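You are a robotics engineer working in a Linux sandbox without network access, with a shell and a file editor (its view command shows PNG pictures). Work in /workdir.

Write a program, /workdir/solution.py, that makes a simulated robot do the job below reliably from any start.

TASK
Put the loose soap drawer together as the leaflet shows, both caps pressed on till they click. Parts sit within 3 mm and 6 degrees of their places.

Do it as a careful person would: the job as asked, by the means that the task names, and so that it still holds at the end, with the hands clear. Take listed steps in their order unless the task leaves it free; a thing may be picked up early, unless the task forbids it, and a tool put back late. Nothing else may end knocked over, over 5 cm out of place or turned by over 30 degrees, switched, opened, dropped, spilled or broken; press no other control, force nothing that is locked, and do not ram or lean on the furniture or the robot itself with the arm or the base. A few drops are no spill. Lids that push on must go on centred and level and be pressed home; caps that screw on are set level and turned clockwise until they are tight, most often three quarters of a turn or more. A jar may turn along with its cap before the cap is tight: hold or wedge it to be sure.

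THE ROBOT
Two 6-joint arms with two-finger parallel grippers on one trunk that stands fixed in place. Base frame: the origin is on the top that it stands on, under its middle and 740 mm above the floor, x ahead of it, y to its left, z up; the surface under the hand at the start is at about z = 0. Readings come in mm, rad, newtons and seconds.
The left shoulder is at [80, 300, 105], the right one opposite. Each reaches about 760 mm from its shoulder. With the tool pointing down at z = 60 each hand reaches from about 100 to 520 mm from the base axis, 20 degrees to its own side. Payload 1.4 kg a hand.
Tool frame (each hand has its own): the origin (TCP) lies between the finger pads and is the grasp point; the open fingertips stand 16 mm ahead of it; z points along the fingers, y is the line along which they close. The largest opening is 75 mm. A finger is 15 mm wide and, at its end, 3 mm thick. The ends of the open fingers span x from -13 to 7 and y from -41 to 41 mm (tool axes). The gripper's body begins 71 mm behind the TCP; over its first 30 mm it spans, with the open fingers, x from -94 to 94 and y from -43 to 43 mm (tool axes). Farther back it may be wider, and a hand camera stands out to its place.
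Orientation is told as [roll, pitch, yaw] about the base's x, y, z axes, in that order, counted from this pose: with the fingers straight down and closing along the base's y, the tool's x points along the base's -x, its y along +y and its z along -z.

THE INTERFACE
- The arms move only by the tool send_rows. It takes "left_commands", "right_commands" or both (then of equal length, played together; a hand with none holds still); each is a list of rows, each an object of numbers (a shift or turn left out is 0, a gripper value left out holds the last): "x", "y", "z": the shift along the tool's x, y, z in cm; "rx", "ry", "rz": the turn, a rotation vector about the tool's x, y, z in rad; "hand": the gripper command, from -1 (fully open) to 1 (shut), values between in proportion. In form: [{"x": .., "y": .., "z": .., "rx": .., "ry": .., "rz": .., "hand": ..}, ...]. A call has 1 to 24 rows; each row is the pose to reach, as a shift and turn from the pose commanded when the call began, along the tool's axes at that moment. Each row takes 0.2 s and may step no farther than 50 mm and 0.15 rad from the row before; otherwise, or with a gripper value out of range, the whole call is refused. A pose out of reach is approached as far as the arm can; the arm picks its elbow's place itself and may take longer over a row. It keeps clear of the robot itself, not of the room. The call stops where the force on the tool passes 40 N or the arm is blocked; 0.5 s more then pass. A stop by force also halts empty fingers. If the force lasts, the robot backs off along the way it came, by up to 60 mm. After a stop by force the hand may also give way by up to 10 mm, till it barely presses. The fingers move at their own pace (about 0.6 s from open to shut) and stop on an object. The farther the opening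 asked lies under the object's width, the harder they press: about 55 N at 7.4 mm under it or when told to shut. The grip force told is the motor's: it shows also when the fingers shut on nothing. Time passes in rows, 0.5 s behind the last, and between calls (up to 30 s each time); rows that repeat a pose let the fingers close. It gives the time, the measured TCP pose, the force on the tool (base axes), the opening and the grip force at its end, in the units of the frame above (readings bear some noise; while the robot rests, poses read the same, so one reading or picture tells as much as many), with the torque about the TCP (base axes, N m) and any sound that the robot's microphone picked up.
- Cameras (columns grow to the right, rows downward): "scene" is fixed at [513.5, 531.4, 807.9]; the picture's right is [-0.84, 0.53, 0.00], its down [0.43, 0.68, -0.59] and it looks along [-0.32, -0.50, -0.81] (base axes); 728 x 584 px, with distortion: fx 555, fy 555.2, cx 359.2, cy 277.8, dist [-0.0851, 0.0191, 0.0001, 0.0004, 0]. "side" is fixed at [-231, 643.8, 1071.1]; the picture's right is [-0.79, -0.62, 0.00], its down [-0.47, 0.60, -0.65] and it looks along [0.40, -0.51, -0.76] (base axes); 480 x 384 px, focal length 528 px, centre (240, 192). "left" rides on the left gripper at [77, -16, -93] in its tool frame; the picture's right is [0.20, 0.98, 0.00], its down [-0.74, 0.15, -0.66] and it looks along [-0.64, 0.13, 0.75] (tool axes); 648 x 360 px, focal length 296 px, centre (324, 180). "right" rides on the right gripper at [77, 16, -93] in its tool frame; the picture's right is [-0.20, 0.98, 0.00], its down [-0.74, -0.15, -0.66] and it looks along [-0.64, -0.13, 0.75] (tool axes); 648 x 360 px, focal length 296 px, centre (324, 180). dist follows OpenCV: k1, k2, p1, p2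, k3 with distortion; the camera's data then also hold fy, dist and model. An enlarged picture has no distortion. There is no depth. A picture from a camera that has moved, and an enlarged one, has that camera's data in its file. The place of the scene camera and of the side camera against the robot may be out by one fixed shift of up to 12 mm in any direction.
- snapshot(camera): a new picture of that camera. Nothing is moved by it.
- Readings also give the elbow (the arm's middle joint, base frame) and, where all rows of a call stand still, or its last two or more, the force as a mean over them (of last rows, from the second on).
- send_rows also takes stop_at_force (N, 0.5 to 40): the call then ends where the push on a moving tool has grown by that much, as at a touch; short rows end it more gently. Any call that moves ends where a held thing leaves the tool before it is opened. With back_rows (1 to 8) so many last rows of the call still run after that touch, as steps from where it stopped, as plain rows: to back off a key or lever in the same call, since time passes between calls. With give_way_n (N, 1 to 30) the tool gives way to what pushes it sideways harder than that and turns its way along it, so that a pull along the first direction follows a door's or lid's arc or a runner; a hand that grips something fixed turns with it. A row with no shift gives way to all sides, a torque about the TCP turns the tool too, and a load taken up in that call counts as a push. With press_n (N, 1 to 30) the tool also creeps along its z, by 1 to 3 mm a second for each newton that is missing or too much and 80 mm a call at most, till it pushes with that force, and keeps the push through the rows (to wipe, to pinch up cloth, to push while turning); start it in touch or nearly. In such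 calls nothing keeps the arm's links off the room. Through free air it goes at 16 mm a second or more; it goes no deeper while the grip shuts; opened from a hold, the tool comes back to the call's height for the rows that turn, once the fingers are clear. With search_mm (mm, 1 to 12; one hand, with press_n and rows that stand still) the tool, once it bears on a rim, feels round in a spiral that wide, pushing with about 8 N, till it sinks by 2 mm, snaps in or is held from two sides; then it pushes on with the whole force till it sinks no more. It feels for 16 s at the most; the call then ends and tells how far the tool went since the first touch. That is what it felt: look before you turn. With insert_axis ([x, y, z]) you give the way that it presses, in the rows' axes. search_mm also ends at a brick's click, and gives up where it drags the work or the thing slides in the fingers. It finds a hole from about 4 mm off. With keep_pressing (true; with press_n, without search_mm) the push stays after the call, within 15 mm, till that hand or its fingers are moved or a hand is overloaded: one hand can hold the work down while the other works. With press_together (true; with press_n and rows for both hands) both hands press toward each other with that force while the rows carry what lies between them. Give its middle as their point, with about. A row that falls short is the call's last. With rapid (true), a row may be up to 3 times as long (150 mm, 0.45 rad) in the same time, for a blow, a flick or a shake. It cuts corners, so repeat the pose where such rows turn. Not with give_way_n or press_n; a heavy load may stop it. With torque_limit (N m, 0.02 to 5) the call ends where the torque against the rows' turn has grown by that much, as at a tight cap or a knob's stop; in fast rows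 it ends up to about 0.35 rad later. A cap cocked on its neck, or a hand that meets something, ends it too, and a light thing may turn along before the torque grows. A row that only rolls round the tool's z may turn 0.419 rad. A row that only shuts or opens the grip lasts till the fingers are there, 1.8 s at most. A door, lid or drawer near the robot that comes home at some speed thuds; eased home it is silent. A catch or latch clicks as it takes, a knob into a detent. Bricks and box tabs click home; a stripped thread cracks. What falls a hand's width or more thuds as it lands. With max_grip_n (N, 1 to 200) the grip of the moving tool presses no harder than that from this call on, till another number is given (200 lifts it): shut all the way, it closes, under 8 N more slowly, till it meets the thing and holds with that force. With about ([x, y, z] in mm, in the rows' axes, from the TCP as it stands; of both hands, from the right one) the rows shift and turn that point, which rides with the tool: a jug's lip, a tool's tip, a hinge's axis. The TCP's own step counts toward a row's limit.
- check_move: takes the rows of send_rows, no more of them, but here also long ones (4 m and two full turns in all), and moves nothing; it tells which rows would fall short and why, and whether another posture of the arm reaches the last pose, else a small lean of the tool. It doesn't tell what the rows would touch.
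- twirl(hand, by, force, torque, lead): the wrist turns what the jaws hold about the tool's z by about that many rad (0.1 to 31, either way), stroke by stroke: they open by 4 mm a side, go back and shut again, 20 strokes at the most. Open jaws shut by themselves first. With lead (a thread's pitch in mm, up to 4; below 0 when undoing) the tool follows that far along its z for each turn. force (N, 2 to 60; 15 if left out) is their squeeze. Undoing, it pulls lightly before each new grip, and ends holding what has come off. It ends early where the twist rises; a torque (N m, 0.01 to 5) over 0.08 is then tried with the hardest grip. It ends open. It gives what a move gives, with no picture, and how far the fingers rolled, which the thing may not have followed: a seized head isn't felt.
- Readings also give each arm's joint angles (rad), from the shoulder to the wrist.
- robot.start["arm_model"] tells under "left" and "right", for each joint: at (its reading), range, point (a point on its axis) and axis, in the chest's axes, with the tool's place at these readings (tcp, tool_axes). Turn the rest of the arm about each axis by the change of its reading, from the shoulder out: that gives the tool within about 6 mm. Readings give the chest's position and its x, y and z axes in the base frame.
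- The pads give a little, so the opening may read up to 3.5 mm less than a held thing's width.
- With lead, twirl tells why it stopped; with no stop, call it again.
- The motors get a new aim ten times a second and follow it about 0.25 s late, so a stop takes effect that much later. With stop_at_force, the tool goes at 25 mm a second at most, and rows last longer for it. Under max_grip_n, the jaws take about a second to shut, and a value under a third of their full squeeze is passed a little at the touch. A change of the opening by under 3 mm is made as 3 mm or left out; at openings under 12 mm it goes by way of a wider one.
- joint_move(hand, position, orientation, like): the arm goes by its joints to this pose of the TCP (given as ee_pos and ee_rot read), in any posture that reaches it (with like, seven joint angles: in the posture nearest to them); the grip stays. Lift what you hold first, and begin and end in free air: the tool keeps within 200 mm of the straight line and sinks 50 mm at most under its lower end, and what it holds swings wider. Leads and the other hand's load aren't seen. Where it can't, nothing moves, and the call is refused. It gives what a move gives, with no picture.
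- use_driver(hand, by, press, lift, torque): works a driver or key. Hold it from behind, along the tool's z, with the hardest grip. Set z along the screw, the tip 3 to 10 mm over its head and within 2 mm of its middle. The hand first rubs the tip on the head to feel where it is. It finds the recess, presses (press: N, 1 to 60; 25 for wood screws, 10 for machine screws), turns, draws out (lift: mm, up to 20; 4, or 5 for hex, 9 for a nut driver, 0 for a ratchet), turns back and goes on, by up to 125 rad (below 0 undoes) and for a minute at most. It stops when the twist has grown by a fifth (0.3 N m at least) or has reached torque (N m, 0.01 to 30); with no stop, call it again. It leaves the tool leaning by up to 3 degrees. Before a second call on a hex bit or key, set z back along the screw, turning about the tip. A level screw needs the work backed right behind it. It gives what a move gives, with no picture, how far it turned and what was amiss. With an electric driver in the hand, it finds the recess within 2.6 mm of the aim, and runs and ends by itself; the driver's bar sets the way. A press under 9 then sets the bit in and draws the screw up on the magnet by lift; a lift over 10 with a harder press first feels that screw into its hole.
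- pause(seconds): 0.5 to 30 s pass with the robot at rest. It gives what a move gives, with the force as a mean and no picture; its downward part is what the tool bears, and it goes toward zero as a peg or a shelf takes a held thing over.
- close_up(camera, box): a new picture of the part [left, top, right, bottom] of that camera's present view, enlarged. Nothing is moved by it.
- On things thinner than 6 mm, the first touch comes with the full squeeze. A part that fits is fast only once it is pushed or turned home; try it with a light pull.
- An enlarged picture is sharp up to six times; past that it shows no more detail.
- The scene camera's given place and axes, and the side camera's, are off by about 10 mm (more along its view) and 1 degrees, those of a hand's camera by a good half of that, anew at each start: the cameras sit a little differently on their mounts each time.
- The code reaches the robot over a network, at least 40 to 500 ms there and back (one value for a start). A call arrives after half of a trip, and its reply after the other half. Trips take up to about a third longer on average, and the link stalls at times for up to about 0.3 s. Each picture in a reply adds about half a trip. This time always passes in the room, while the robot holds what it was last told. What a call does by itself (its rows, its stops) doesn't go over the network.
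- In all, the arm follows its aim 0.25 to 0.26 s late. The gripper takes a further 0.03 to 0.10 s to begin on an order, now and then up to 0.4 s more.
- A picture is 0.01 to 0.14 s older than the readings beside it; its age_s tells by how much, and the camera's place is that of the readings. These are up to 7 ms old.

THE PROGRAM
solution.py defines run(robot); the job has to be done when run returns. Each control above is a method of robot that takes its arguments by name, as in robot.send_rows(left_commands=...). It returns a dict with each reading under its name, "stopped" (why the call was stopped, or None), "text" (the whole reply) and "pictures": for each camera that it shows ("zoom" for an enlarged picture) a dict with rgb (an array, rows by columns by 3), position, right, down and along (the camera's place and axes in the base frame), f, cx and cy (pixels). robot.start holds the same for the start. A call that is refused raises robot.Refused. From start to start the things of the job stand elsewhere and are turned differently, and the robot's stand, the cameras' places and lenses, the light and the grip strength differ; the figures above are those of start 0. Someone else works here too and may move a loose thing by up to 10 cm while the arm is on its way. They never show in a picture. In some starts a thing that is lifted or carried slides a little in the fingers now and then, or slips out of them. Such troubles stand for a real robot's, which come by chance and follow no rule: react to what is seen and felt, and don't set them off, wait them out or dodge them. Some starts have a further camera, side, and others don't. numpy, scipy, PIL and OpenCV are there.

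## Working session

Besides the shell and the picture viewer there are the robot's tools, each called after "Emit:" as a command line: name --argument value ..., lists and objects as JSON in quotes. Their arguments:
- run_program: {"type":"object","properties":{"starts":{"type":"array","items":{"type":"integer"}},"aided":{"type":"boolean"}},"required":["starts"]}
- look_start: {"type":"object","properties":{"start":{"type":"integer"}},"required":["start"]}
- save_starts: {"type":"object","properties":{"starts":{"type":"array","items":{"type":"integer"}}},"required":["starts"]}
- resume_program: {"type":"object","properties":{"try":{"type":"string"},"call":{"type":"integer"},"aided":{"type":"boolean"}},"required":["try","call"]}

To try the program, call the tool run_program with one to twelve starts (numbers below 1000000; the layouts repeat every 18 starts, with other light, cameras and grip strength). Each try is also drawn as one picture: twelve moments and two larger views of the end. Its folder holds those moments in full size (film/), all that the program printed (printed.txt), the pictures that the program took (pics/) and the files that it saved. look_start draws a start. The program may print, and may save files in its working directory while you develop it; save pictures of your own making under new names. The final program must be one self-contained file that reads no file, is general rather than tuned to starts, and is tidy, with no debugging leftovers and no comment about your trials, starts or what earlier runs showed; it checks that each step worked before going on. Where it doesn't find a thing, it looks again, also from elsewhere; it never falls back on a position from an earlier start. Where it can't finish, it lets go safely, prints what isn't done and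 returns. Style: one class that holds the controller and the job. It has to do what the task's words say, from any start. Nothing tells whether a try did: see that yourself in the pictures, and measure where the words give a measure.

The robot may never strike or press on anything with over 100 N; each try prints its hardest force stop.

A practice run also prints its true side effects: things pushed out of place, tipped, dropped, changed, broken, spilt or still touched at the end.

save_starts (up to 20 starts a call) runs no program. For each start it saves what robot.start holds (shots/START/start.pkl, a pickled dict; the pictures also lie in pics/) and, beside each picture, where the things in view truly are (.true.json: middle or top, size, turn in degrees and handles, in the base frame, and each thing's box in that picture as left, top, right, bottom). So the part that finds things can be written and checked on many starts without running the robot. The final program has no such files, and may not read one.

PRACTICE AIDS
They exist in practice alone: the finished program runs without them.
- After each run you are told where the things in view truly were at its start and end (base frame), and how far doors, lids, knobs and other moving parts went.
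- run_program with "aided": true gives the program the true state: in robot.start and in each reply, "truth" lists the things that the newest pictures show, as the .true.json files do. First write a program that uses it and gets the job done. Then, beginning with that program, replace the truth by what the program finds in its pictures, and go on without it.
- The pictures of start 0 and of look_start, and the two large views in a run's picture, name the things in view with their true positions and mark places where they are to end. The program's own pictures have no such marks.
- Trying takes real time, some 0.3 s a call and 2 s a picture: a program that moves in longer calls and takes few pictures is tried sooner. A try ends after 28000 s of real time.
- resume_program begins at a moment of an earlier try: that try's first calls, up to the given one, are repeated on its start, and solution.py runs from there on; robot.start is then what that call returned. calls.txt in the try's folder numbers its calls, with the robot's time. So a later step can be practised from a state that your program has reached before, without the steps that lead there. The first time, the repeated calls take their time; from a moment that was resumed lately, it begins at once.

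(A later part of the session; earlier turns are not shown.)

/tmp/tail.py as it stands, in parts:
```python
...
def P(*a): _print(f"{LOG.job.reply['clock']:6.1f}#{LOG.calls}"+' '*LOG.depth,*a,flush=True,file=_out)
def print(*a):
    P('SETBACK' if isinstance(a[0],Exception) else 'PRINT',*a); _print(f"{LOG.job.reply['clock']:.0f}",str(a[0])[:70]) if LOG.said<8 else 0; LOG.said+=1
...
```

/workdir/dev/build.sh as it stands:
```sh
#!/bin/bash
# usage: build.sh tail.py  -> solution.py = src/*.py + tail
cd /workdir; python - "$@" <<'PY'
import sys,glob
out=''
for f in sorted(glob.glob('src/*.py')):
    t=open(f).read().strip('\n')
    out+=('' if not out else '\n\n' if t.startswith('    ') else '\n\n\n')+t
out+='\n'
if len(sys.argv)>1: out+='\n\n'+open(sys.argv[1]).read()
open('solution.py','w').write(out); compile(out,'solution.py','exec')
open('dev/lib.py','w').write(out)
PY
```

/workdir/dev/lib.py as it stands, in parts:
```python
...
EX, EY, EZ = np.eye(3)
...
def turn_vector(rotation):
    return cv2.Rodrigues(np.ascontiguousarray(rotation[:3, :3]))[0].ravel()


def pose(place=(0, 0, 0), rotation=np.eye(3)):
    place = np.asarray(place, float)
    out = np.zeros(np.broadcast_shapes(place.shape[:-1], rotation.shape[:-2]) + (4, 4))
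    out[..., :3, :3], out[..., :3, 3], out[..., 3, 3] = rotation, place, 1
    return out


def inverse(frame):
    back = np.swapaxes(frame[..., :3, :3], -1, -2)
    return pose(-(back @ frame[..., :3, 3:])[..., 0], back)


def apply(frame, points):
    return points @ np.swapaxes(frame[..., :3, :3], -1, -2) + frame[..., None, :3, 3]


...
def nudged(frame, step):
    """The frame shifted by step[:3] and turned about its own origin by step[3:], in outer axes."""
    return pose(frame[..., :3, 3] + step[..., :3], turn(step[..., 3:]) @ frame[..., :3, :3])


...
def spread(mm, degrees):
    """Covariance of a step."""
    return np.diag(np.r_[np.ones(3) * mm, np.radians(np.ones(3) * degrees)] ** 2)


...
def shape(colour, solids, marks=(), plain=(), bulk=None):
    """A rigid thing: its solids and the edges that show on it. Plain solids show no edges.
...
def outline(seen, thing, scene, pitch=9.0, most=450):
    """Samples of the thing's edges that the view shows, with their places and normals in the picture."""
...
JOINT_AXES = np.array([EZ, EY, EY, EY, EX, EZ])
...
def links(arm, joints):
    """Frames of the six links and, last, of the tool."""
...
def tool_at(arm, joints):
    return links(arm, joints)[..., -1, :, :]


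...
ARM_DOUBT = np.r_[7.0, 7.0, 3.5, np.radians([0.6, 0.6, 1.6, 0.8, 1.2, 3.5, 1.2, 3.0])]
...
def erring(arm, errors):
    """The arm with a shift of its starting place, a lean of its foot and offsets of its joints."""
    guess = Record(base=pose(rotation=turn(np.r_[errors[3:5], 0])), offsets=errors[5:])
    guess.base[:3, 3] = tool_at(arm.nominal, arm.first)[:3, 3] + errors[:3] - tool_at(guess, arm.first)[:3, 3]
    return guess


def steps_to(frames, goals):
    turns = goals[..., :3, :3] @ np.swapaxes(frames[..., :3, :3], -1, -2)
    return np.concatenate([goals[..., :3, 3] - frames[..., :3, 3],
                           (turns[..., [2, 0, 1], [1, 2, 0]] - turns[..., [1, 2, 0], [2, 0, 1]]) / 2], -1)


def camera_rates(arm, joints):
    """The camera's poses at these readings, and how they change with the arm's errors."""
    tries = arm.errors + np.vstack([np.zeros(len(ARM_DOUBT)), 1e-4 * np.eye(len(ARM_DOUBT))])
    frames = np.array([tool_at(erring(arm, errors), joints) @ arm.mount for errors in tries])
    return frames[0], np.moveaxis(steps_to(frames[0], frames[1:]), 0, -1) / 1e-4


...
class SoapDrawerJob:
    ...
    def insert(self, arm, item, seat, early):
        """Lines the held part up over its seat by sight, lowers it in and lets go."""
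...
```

```bash
cd /workdir && grep -v "glide" runs/015_start3/log.txt | sed -n '1,62p' | cut -c1-170; echo; grep -v "glide" runs/015_start4/log.txt | sed -n '1,75p' | grep -E "misfit|forget|SETB|look|surv|check|m[0-9]+ " | cut -c1-170 | tail -32
```

```text
  46.8#21   look_about ['release catch']
  73.6#25 surveyed [('long d', 0.81), ('liquid', 0.66), ('short ', 0.78), ('soften', 0.84), ('siphon', 0.79), ('prewas', 0.67), ('releas', 0.69), ('level ', 0.86), ('fron
  86.1#32   i1 long divider 0.85/304 lead 44
  86.1#32  inspected long divider [ -9.9 148.7  -1. ][0.3 0.7 0.5] 0.85 44
  86.1#32  misfit long divider [ -5.  160.9   0.9]
  86.1#32   way long divider left insert 0.6 0.0
  86.1#32  take left long divider [-5.  0. 53.] [ 0.17  0.   -0.98] 4
  92.7#35   m2 ['l', 'l'] 0.91/358 moved 5.1 [-11.1 148.9   1.5][ 0.5 -0.6  0.3] [0.66, 0.66]
  96.6#37   m3 ['l'] 0.90/202 moved 2.2 [-10.7 147.5   1.6][ 0.  -0.1 -0.1] [0.69]
 104.0#41  got 3.0
 106.4#42   way long divider left insert 0.4 0.0
 106.4#42  insert
 115.2#50   m4 ['s', 's', 's', 's'] 0.88/371 moved 3.9 [  2.4 -15.4  69. ][-0.5 -0.2 -0. ] [0.9, 0.78, 0.9, 0.78]
 119.7#55   m5 ['s', 's', 's', 's'] 0.87/374 moved 1.0 [  0.5 -11.9  62.7][ 0.2  0.1 -0. ] [0.9, 0.77, 0.9, 0.77]
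 119.7#55   lower
 131.7#59   let_go
 135.7#61   check
 135.7#64    m6 ['l', 's', 's'] 0.92/424 moved 2.4 [ -0.2 -11.    5.8][-0.2 -0.3  0.3] [0.72, 0.89, 0.89]
 135.7#64  misfit long divider [1.8 1.2 0.4]
 147.2#70   i7 liquid gate 0.76/163 lead 27
 147.2#70  inspected liquid gate [-29.9 261.4  -0. ][  -0.     2.6 -177.7] 0.76 27
 147.2#70  misfit liquid gate [ -4.  243.1   2.8]
 147.2#70   way liquid gate left insert 0.8 0.0
 147.2#70  take left liquid gate [-0. -2. 53.] [ 0.    0.17 -0.98] 4
 151.7#73   m8 ['l', 'l'] 0.81/232 moved 3.9 [-30.  258.5   1.9][   0.     2.2 -179.5] [0.77, 0.77]
 155.7#75   m9 ['l'] 0.87/128 moved 4.9 [-30.5 255.    3.1][   0.     3.9 -179.7] [0.91]
 163.1#79  got 3.0
 165.4#80   way liquid gate left insert 0.5 0.0
 165.4#80  insert
 172.7#88   m10 ['r', 's', 'l', 'r'] 0.88/510 moved 4.2 [51.2 22.9 70.4][ -0.4   6.5 179.9] [0.77, 0.89, 0.83, 0.77]
 177.4#93   m11 ['r', 's', 'l', 'r'] 0.89/537 moved 1.0 [49.  34.  65.1][  -0.     1.3 -179.6] [0.78, 0.89, 0.85, 0.78]
 177.4#93   lower
 191.2#98   let_go
 195.2#100   check
 195.2#103    m12 ['l', 'r', 'l'] 0.74/263 moved 3.5 [51.5 29.7  5.3][ -3.4   2.4 179.7] [0.85, 0.81, 0.85]
 195.2#103  misfit liquid gate [1.3 0.7 2.7]
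 208.6#110   i13 short divider 0.88/225 lead 31
 208.6#110  inspected short divider [ 50.  250.3   0.1][ 0.  -0.1 -0. ] 0.88 31
 208.6#110  misfit short divider [ -3.9 302.    0.1]
 208.6#110   way short divider left insert 0.7 0.0
 208.6#110  take left short divider [-0. -2. 53.] [ 0.    0.17 -0.98] 4
 213.4#113   m14 ['l', 'l'] 0.91/170 moved 0.6 [ 50.1 250.1   0.4][0.3 0.  0.1] [0.92, 0.92]
 217.3#115   m15 ['l'] 0.88/111 moved 0.2 [ 50.  250.    0.5][ 0.4 -0.  -0.1] [0.94]
 223.3#118  got 3.0
 225.7#119   way short divider left insert 0.4 0.0
 225.7#119  insert
 247.0#129   m16 ['r', 'l', 's'] 0.74/303 moved 1.1 [-20.1 -46.7  68.7][  -0.5   -0.6 -179.9] [0.72, 0.81, 0.86]
 251.1#133   m17 ['r', 'l', 's'] 0.73/316 moved 1.1 [-20.6 -41.   63. ][   0.4    1.7 -179.9] [0.73, 0.82, 0.85]
 251.1#133   lower
 264.0#138   let_go
 268.1#140   check
 268.1#143    m18 ['l', 'r', 's'] 0.79/178 moved 2.7 [-23.4 -40.7   6. ][  2.4  -1.5 180. ] [0.76, 0.73, 0.87]
 268.1#143  misfit short divider [2.  2.  1.8]
 268.1#143  press
 284.8#149    push
 289.6#150   pushed False "clock: 289.6\nleft_ee_pos: [320.3, 9.4, 91.4]\nleft_ee_rot: [0.136, -0.033, -2.536]\nleft_contact_force: [-3.2, 1.1, 14.4]\nleft_mean force: [-
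 291.8#151   check
 291.8#153    m19 ['l', 's'] 0.88/115 moved 2.7 [-21.9 -41.5   4. ][ -0.6  -1.7 179. ] [0.76, 0.82]
 291.8#153  misfit short divider [-0.   1.   1.5]
 303.3#159   i20 softener cup 0.92/577 lead 103
 303.3#159  inspected softener cup [ -39.8 -155.2    0.2][ 0.2 -0.1 -0. ] 0.92 103
 303.3#159  misfit softener cup [ -3.8 135.8   0.2]

  95.4#45   m4 ['s', 'r', 's'] 0.87/511 moved 0.4 [ -0.9 -13.1  70.6][-0.4 -0.4 -0.1] [0.87, 0.86, 0.86]
  98.1#48   m5 ['s', 's'] 0.85/419 moved 1.3 [ -1.4 -14.6  63.9][ 0.1  0.2 -0.1] [0.87, 0.85]
 118.5#59   check
 118.5#63    m6 ['r', 'l', 's', 'r'] 0.88/576 moved 1.8 [  0.2 -11.8   4.4][ 0. -0. -0.] [0.84, 0.82, 0.87, 0.84]
 118.5#63  misfit long divider [0.4 0.2 0.1]
 129.7#70  misfit liquid gate [ -3.6 233.3   0.1]
 134.0#73   m8 ['l', 'l'] 0.96/141 moved 0.5 [-30.  250.3   0.4][-0.  -0.1 -0. ] [0.92, 0.92]
 137.3#75   m9 ['l'] 0.84/130 moved 0.3 [-29.9 250.4   0.5][ 0.1 -0.1  0.1] [0.9]
 156.6#91   m10 ['l', 'r', 'r', 's'] 0.86/510 moved 1.3 [49.5 27.  69.2][-0.3 -0.5 -0. ] [0.87, 0.86, 0.86, 0.89]
 159.7#96   m11 ['l', 'r', 'r', 's'] 0.84/509 moved 0.7 [48.3 29.6 63.9][ 0.1 -0.  -0. ] [0.87, 0.85, 0.85, 0.88]
 177.8#105   check
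 177.8#108    m12 ['s', 'l', 's'] 0.86/217 moved 1.5 [51.3 31.5  4.2][ 0.  -1.3  0.2] [0.91, 0.82, 0.83]
 177.8#108  misfit liquid gate [0.2 0.8 1.3]
 188.9#115  misfit short divider [ -3.7 301.6   0.1]
 197.3#119   m14 ['l', 'l'] 0.97/123 moved 0.5 [ 50.2 249.7  -0. ][  -0.     0.  -179.9] [0.87, 0.87]
 200.7#121   m15 ['l'] 0.96/91 moved 0.2 [ 50.1 249.7  -0.1][ -0.1   0.1 180. ] [0.9]
 216.3#128  SETBACK the right arm has no free way
 224.2#135   m16 ['l', 'r', 's'] 0.80/407 moved 0.6 [-28.2 -37.1  66. ][  1.6  -2.  179.4] [0.84, 0.81, 0.89]
 227.2#139   m17 ['l', 'r', 's'] 0.78/407 moved 0.8 [-20.  -44.4  65.2][ -0.5   0.3 179.9] [0.84, 0.8, 0.9]
 237.9#148    m18 ['l', 'r', 's'] 0.79/403 moved 1.8 [-22.2 -39.9  63.4][   0.2   -0.3 -179.8] [0.84, 0.81, 0.89]
 256.0#157   check
 256.0#160    m19 ['l', 's', 's'] 0.92/167 moved 0.5 [-22.2 -42.2   4.1][  0.2  -0.3 179.9] [0.79, 0.87, 0.9]
 256.0#160  misfit short divider [0.1 0.8 0.2]
 268.3#167  misfit softener cup [ -4.2 172.4  88.5]
 280.3#172   m21 ['r', 'r'] 0.88/669 moved 3.5 [ -81.6 -171.2    0.2][-0.1  0.  88.5] [0.76, 0.76]
 283.7#174   m22 ['r'] 0.87/369 moved 3.3 [ -78.4 -171.2    0.1][-0.1  0.  88.6] [0.85]
 309.2#192   m23 ['r', 'l', 'l', 'r'] 0.81/1210 moved 1.2 [ 34.1 -44.   68.8][-1.   0.4  0.3] [0.79, 0.8, 0.8, 0.79]
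 312.4#197   m24 ['r', 'l', 'l', 'r'] 0.81/1193 moved 0.8 [ 39.  -43.6  65.8][-0.2  0.2  0.1] [0.79, 0.8, 0.8, 0.79]
 326.4#203   check
 326.4#207    m25 ['r', 's', 'r', 's'] 0.68/1311 moved 7.2 [ 37.4 -46.3   4.3][-2.2 -0.1 -0.1] [0.71, 0.8, 0.71, 0.77]
 326.4#207  misfit softener cup [0.3 1.5 2.2]
 331.8#210   forget front panel
```

View /workdir/runs/015_start3/m2.jpg

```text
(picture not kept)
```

```bash
cd /workdir && ls runs/015_start3/*.pkl | head -30 | tr '\n' ' '; dev/build.sh; cat > dev/ld.py <<'E'
import sys,pickle,glob,time; sys.path.insert(0,'/workdir/dev')
from lib import *
import lib
np.set_printoptions(precision=2,suppress=True,linewidth=220)
def load(f):
    x=pickle.load(open(f,'rb'))
    def up(x):
        if isinstance(x,list): [up(y) for y in x]
        elif isinstance(x,Record) and hasattr(x,'rgb'): x.rgb=x.rgb.astype(np.float32)
    up(x); return x
def draw(seen,things,scene,w=648):
    im=np.clip(seen.rgb,0,255).astype(np.uint8).copy()
    for t in things:
        l=outline(seen,t,scene,pitch=6,most=1500)
        if len(l.index)<3: continue
        for p in l.pixel:
            q=np.round(p).astype(int); im[q[1],q[0]:q[0]+2]=(255,255,0) if t is things[0] else (255,0,0)
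    return cv2.resize(im,(w,int(w*im.shape[0]/im.shape[1])))
def mont(I,name,c=2):
    h=max(i.shape[0] for i in I); I=[np.pad(i,((0,h-i.shape[0]),(0,0),(0,0))) for i in I]
    while len(I)%c: I.append(0*I[0])
    cv2.imwrite(name,np.vstack([np.hstack(I[k:k+c]) for k in range(0,len(I),c)])[:,:,::-1],[cv2.IMWRITE_JPEG_QUALITY,88])
def D(world,F):
    F=inverse(world['drawer'].pose)@F; return f"{F[:3,3].round(1)}{np.degrees(turn_vector(F)).round(1)}"
E
cat > /tmp/t.py <<'E'
import sys; sys.path.insert(0,'/workdir/dev')
from ld import *
for st in (3,4,8,10):
  for n in ('long','softener'):
    d=load(f'runs/015_start{st}/ck_{n}.pkl')
    for a in d['arms']:
        j,f,l=(np.array(c) for c in zip(*a.sightings)); m=steps_to(camera_rates(a,j)[0],f)
        print(st,n,a.hand,'err',a.errors[:3],np.degrees(a.errors[3:]),'mount',a.mount[:3,3],'\n    mm',np.linalg.norm(m[:,:3],axis=1).round(1),'deg',np.degrees(np.linalg.norm(m[:,3:],axis=1)).round(1))
E
python /tmp/t.py
```

```text
runs/015_start3/bw110.pkl runs/015_start3/bw119.pkl runs/015_start3/bw159.pkl runs/015_start3/bw170.pkl runs/015_start3/bw205.pkl runs/015_start3/bw219.pkl runs/015_start3/bw280.pkl runs/015_start3/bw294.pkl runs/015_start3/bw32.pkl runs/015_start3/bw335.pkl runs/015_start3/bw347.pkl runs/015_start3/bw42.pkl runs/015_start3/bw70.pkl runs/015_start3/bw80.pkl runs/015_start3/ck_level.pkl runs/015_start3/ck_liquid.pkl runs/015_start3/ck_long.pkl runs/015_start3/ck_prewash.pkl runs/015_start3/ck_release.pkl runs/015_start3/ck_short.pkl runs/015_start3/ck_siphon.pkl runs/015_start3/ck_softener.pkl runs/015_start3/fp21.pkl 3 long left err [0.   3.43 3.05] [ 0.25 -0.44  0.58 -0.21  2.15  1.59  0.08  0.58] mount [ 73.9  -13.59 -92.23] 
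    mm [2.4 0.6 0.4 1.4] deg [0.5 0.3 0.2 0.1]
3 long right err [ 0.   -3.44 -0.86] [ 0.06 -0.5  -0.28  0.53  0.02  2.14 -0.93 -0.09] mount [ 73.76  14.2  -98.38] 
    mm [3.8 1.  1.5 0.8] deg [0.5 0.2 0.2 0.1]
3 softener left err [2.85 1.8  2.51] [ 0.39 -0.59  0.13 -0.02  1.22  1.97 -0.28  1.13] mount [ 73.9  -13.59 -92.23] 
    mm [2.7 0.7 1.  1.9 4.6 1.4 4.  1.1 2.1 1.3 2.1 1.5 0.6 2. ] deg [0.8 0.7 0.6 0.5 0.4 0.1 0.6 0.4 0.4 0.3 0.6 0.2 0.2 0.4]
3 softener right err [ 1.92 -2.78  1.04] [-0.28 -0.72 -0.14  0.38 -0.02  2.13 -0.57 -0.42] mount [ 73.76  14.2  -98.38] 
    mm [5.  0.4 0.7 0.7 0.9 0.8 1.5] deg [0.8 0.2 0.2 0.2 0.3 0.1 0.5]
4 long left err [0.02 4.69 2.23] [ 0.1  -0.45  0.88  0.35  0.09  4.11 -0.19 -1.04] mount [ 78.03 -10.39 -87.62] 
    mm [0.7 0.9 0.5 1.4] deg [0.1 0.1 0.1 0.2]
4 long right err [-0.03 -4.71  0.18] [ 0.13 -0.63 -0.05  0.07 -0.28  1.09 -1.85  2.01] mount [  81.33   12.91 -101.43] 
    mm [2.5 0.6 2.  0.7] deg [0.5 0.4 0.4 0.2]
4 softener left err [1.98 2.   0.8 ] [-0.01 -0.35  0.46  0.54 -0.6   4.28 -0.36 -0.88] mount [ 78.03 -10.39 -87.62] 
    mm [0.8 1.2 1.4 2.7 0.5 2.  1.  0.6 0.6 0.5 0.7 0.4 0.8 1.8 0.2 1.3] deg [0.4 0.6 0.6 0.6 0.4 0.3 0.2 0.2 0.3 0.5 0.5 0.3 0.7 0.4 0.2 0.3]
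4 softener right err [ 1.03 -4.29  2.05] [ 0.01 -0.98 -0.22  0.17 -0.79  1.65 -1.46  1.92] mount [  81.33   12.91 -101.43] 
    mm [4.1 0.5 0.6 1.2 0.7 1.3 1.3] deg [0.6 0.5 0.2 0.3 0.3 0.1 0.3]
8 long left err [0.87 1.82 1.9 ] [ 0.22 -0.72  0.36  0.6  -0.27  1.04 -1.09 -0.43] mount [  85.5   -14.87 -100.85] 
    mm [0.9 1.1 1.2 0.4 1.3 1.3 1.2] deg [0.5 0.2 0.3 0.3 0.6 0.3 0.1]
8 long right err [ 0.29 -3.17  1.59] [-0.09 -0.56 -0.09  0.42  0.09  0.96 -1.75 -2.03] mount [ 80.61  10.64 -91.82] 
    mm [2.3 0.8 0.5 0.5 0.5] deg [0.3 0.1 0.1 0.1 0.1]
8 softener left err [1.78 0.33 1.38] [ 0.07 -0.82  0.15  0.7  -0.38  1.06 -1.19 -0.33] mount [  85.5   -14.87 -100.85] 
    mm [0.7 1.  1.6 1.  0.7 2.2 1.  1.2 0.6 0.7 1.  1.  1.2 1.  0.7 0.2] deg [0.4 0.5 0.5 0.5 0.4 0.5 0.2 0.2 0.4 0.3 0.3 0.5 0.6 0.3 0.3 0.2]
8 softener right err [ 1.35 -3.16  0.59] [-0.22 -0.68  0.17  0.84 -0.38  0.9  -1.68 -2.34] mount [ 80.61  10.64 -91.82] 
    mm [2.6 0.5 0.8 1.3 1.3 0.9 0.7 1.8] deg [0.4 0.1 0.2 0.2 0.1 0.1 0.4 0.2]
10 long left err [-0.    2.99  2.9 ] [ 0.25 -0.58  0.82 -0.01  0.51 -0.67 -0.98  0.61] mount [ 78.61 -15.63 -85.81] 
    mm [0.9 0.5 0.3 1.5] deg [0.3 0.2 0.2 0.2]
10 long right err [ 0.   -2.99  1.35] [-0.21 -0.65 -0.52  0.36 -0.4  -2.07 -0.06  2.85] mount [ 76.98  12.64 -90.83] 
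    mm [1.  0.5 0.3 0.3] deg [0.1 0.1 0.1 0.1]
10 softener left err [1.81 0.42 1.66] [ 0.05 -0.86  0.34  0.33  0.14 -0.68 -1.09  0.98] mount [ 78.61 -15.63 -85.81] 
    mm [0.5 0.8 1.1 2.2 1.3 0.9 1.2 1.5 1.6 1.1 1.1 0.5 0.3 0.8 0.5] deg [0.5 0.6 0.6 0.4 0.3 0.2 0.2 0.2 0.4 0.3 0.2 0.2 0.3 0.3 0.2]
10 softener right err [-0.09 -3.13  0.9 ] [-0.35 -0.47 -0.55  0.35 -0.54 -2.05  0.07  2.9 ] mount [ 76.98  12.64 -90.83] 
    mm [1.1 0.7 0.2 0.5 0.5 0.4 0.4] deg [0.1 0.2 0.2 0.2 0.3 0.5 0.2]
```

```bash
cd /workdir && cat > dev/cal2.py <<'E'
import sys; sys.path.insert(0,'/workdir/dev')
from ld import *
from scipy.optimize import least_squares
import os
def torques(a,j):
    F=links(a,j); P=F[...,:3,3]; tool=F[:,-1]
    masses=[(1,(P[:,1]+P[:,2])/2,1.2),(2,(P[:,2]+P[:,3])/2,0.9),(3,P[:,4],0.6),(5,apply(tool,np.array([[-35,0,-90.]]))[:,0],0.9)]
    out=[]
    for k in range(6):
        ax=F[:,k,:3,:3]@JOINT_AXES[k]
        out.append(sum(m*9.81*(np.cross(p-P[:,k],-EZ)*ax).sum(1) for i,p,m in masses if i>=k)/1000)
    return np.array(out).T
def fitm(a,use):
    j,f,l=(np.array(c) for c in zip(*a.sightings)); tau=torques(a.nominal,j)
    W=np.linalg.cholesky(np.linalg.inv(l+spread(0.3,0.08)))
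    sig=np.r_[ARM_DOUBT,np.array([0.003,0.003,0.01,0.01,0.01])*('s' in use)+1e-9,np.r_[[3]*3,[0.008]*3]*('m' in use)+1e-9,np.ones(3)*0.01*('g' in use)+1e-9]
    def res(x,raw=False):
        x=x*sig; g=erring(a,x[:11]); jj=j+np.c_[np.zeros(len(j)),tau[:,1:]*x[11:16]]+np.c_[j[:,:1]*x[22],0*j[:,:2],j[:,3:4]*x[23],0*j[:,:1],j[:,5:]*x[24]]
        m=steps_to(tool_at(g,jj)@a.mount@nudged(pose(),x[16:22]),f)
        if raw: return m
        r=np.einsum('nji,nj->ni',W,m); r=r/np.sqrt(1+(r**2).sum(1,keepdims=True)/40)
        return np.r_[r.ravel(),x/sig]
    s=least_squares(res,np.zeros(len(sig))); m=res(s.x,True)
    return s.cost*2/len(j),np.median(np.linalg.norm(m[:,:3],axis=1)),np.degrees(np.median(np.linalg.norm(m[:,3:],axis=1))),s.x*sig
for d in sorted(glob.glob(sys.argv[1]+'_start*')):
    f=max(glob.glob(d+'/bw*.pkl'),key=lambda f:int(f.split('bw')[-1][:-4])); J=load(f)
    for a in J['arms']:
        R={u:fitm(a,u) for u in('','s','m','g','sm')}
        print(d[-3:],a.hand[0],len(a.sightings),' | '.join(f'{u} {r[0]:.1f} {r[1]:.2f} {r[2]:.2f}' for u,r in R.items()),R['sm'][3][11:16]*1000,R['sm'][3][16:19],np.degrees(R['sm'][3][19:22]))
E
python dev/cal2.py runs/015
```

```text
t10 l 17  12.9 1.00 0.27 | s 11.0 0.87 0.31 | m 8.3 0.88 0.25 | g 12.8 1.01 0.25 | sm 6.6 0.77 0.19 [ 0.8   1.8   2.56 12.7  -3.75] [-0.21  0.94 -0.84] [-0.29 -0.01 -0.03]
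t10 r 11  8.4 0.47 0.24 | s 4.0 0.60 0.14 | m 4.7 0.66 0.23 | g 7.2 0.60 0.19 | sm 2.8 0.50 0.12 [ 0.72  0.02  5.85 12.59  1.88] [-0.1   0.22 -0.3 ] [-0.1   0.15  0.05]
rt3 l 19  19.1 1.41 0.48 | s 15.4 1.43 0.39 | m 13.3 1.28 0.32 | g 18.9 1.71 0.49 | sm 12.2 1.37 0.28 [ 0.72  0.37  7.2   9.58 -4.56] [-0.5   0.72 -0.64] [-0.35 -0.03 -0.03]
rt3 r 17  13.2 0.95 0.34 | s 8.2 0.72 0.15 | m 7.2 0.65 0.23 | g 13.2 1.00 0.34 | sm 5.3 0.37 0.17 [ 0.76  1.41  5.98 11.02  0.18] [0.22 1.11 0.5 ] [-0.24  0.02  0.02]
rt4 l 29  19.6 1.20 0.52 | s 12.8 0.82 0.31 | m 8.7 0.69 0.28 | g 17.0 1.04 0.45 | sm 7.0 0.64 0.15 [ 0.66  0.53  4.73 12.11  3.29] [-0.19  1.05 -0.68] [-0.36 -0.12 -0.07]
rt4 r 21  19.3 1.21 0.50 | s 16.1 0.96 0.38 | m 10.8 0.91 0.29 | g 18.0 1.37 0.51 | sm 9.5 0.77 0.20 [ 0.79  0.65  2.59 12.43 -1.28] [-0.5   0.27 -0.55] [-0.63  0.15  0.1 ]
rt8 l 19  14.6 1.11 0.35 | s 9.6 0.80 0.26 | m 9.5 0.91 0.27 | g 14.2 1.04 0.36 | sm 7.2 0.84 0.18 [ 1.05  0.41  7.05 13.5  -7.61] [-0.13  0.6  -0.16] [-0.21  0.01  0.02]
rt8 r 12  10.5 1.11 0.26 | s 6.4 0.85 0.17 | m 5.4 0.78 0.20 | g 9.0 1.14 0.20 | sm 4.5 0.75 0.15 [ 0.17  0.86  3.25  7.97 -4.72] [ 0.49  1.27 -0.9 ] [-0.1  -0.04 -0.  ]
```

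```bash
cd /workdir && cat > dev/cal3.py <<'E'
import sys; sys.path.insert(0,'/workdir/dev')
from ld import *
from scipy.optimize import least_squares
exec(open('dev/cal2.py').read().split('def fitm')[0].split('import os')[1])
def basis(a,j,use):
    tau=torques(a.nominal,j); q=j+a.offsets; p=q[:,1:4].sum(1)-np.pi; B=[]
    T={'1':(1,tau[:,1]/5),'2':(2,tau[:,2]/5),'3':(3,tau[:,3]),'4':(4,tau[:,4]),'5':(5,tau[:,5]),'a':(1,np.sin(q[:,1])),'c':(3,-np.sin(p)),'d':(4,-np.sin(q[:,4])*np.cos(p)),
       'x':(3,np.tanh(tau[:,3]/0.1)),'y':(4,np.tanh(tau[:,4]/0.05)),'z':(5,np.tanh(tau[:,5]/0.03)),'e':(4,q[:,4]),'f':(0,q[:,0]),'g':(5,q[:,5]),'h':(3,q[:,3])}
    for u in use:
        b=np.zeros(j.shape); b[:,T[u][0]]=T[u][1]; B.append(b)
    return np.array(B).reshape(-1,*j.shape)
def fitm(a,use):
    j,f,l=(np.array(c) for c in zip(*a.sightings)); B=basis(a,j,use)
    W=np.linalg.cholesky(np.linalg.inv(l+spread(0.3,0.08)))
    sig=np.r_[ARM_DOUBT,[2]*3,[0.008]*3,[0.03]*len(B)]
    def res(x,raw=False):
        x=x*sig; g=erring(a,x[:11]); jj=j+np.tensordot(x[17:],B,1)
        m=steps_to(tool_at(g,jj)@a.mount@nudged(pose(),x[11:17]),f)
        if raw: return m
        r=np.einsum('nji,nj->ni',W,m); r=r/np.sqrt(1+(r**2).sum(1,keepdims=True)/30)
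        return np.r_[r.ravel(),x/sig]
    s=least_squares(res,np.zeros(len(sig))); m=res(s.x,True)
    return np.r_[s.cost*2/len(j),np.median(np.linalg.norm(m[:,:3],axis=1)),np.degrees(np.median(np.linalg.norm(m[:,3:],axis=1))),(s.x*sig)[17:]*1000]
A=[]
for d in sorted(glob.glob(sys.argv[1]+'_start*')):
    f=max(glob.glob(d+'/bw*.pkl'),key=lambda f:int(f.split('bw')[-1][:-4])); A+=load(f)['arms']
for use in sys.argv[2:]:
    R=np.array([fitm(a,use.strip('-')) for a in A]); print(use,R.mean(0),'sd',R.std(0)[3:])
E
python dev/cal3.py runs/015 - 4 y d e 34 134 1234 12345 acd cd 1xy 13x4y 134z 134fgh
```

```text
- [7.75 0.83 0.26] sd []
4 [7.31 0.8  0.22 9.21] sd [2.11]
y [7.47 0.8  0.24 2.06] sd [0.77]
d [7.31 0.8  0.23 6.24] sd [1.53]
e [ 7.31  0.8   0.22 -5.11] sd [1.32]
34 [ 6.88  0.82  0.2   4.39 11.1 ] sd [1.19 1.95]
134 [ 6.23  0.76  0.18  3.61  5.86 12.6 ] sd [1.06 1.68 2.06]
1234 [ 6.19  0.75  0.18  3.62  3.78  5.23 12.61] sd [1.18 3.07 1.93 1.85]
12345 [ 6.16  0.75  0.17  3.65  3.9   5.04 12.57 -9.21] sd [ 1.19  3.06  1.8   2.   11.22]
acd [6.28 0.77 0.17 5.15 9.83 8.5 ] sd [1.75 2.61 1.71]
cd [6.88 0.82 0.19 7.23 7.43] sd [1.9  1.56]
1xy [6.65 0.76 0.21 2.96 4.46 2.49] sd [1.04 4.4  0.93]
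13x4y [6.05 0.76 0.18 3.59 4.85 1.49 9.64 0.88] sd [1.09 2.39 3.21 3.29 1.13]
134z [ 6.17  0.77  0.17  3.66  5.57 12.55 -0.71] sd [1.06 1.45 2.3  0.9 ]
134fgh [ 6.06  0.77  0.17  3.57  6.72 12.   -0.03  0.15  1.91] sd [0.85 2.26 2.22 1.91 0.41 1.75]
```

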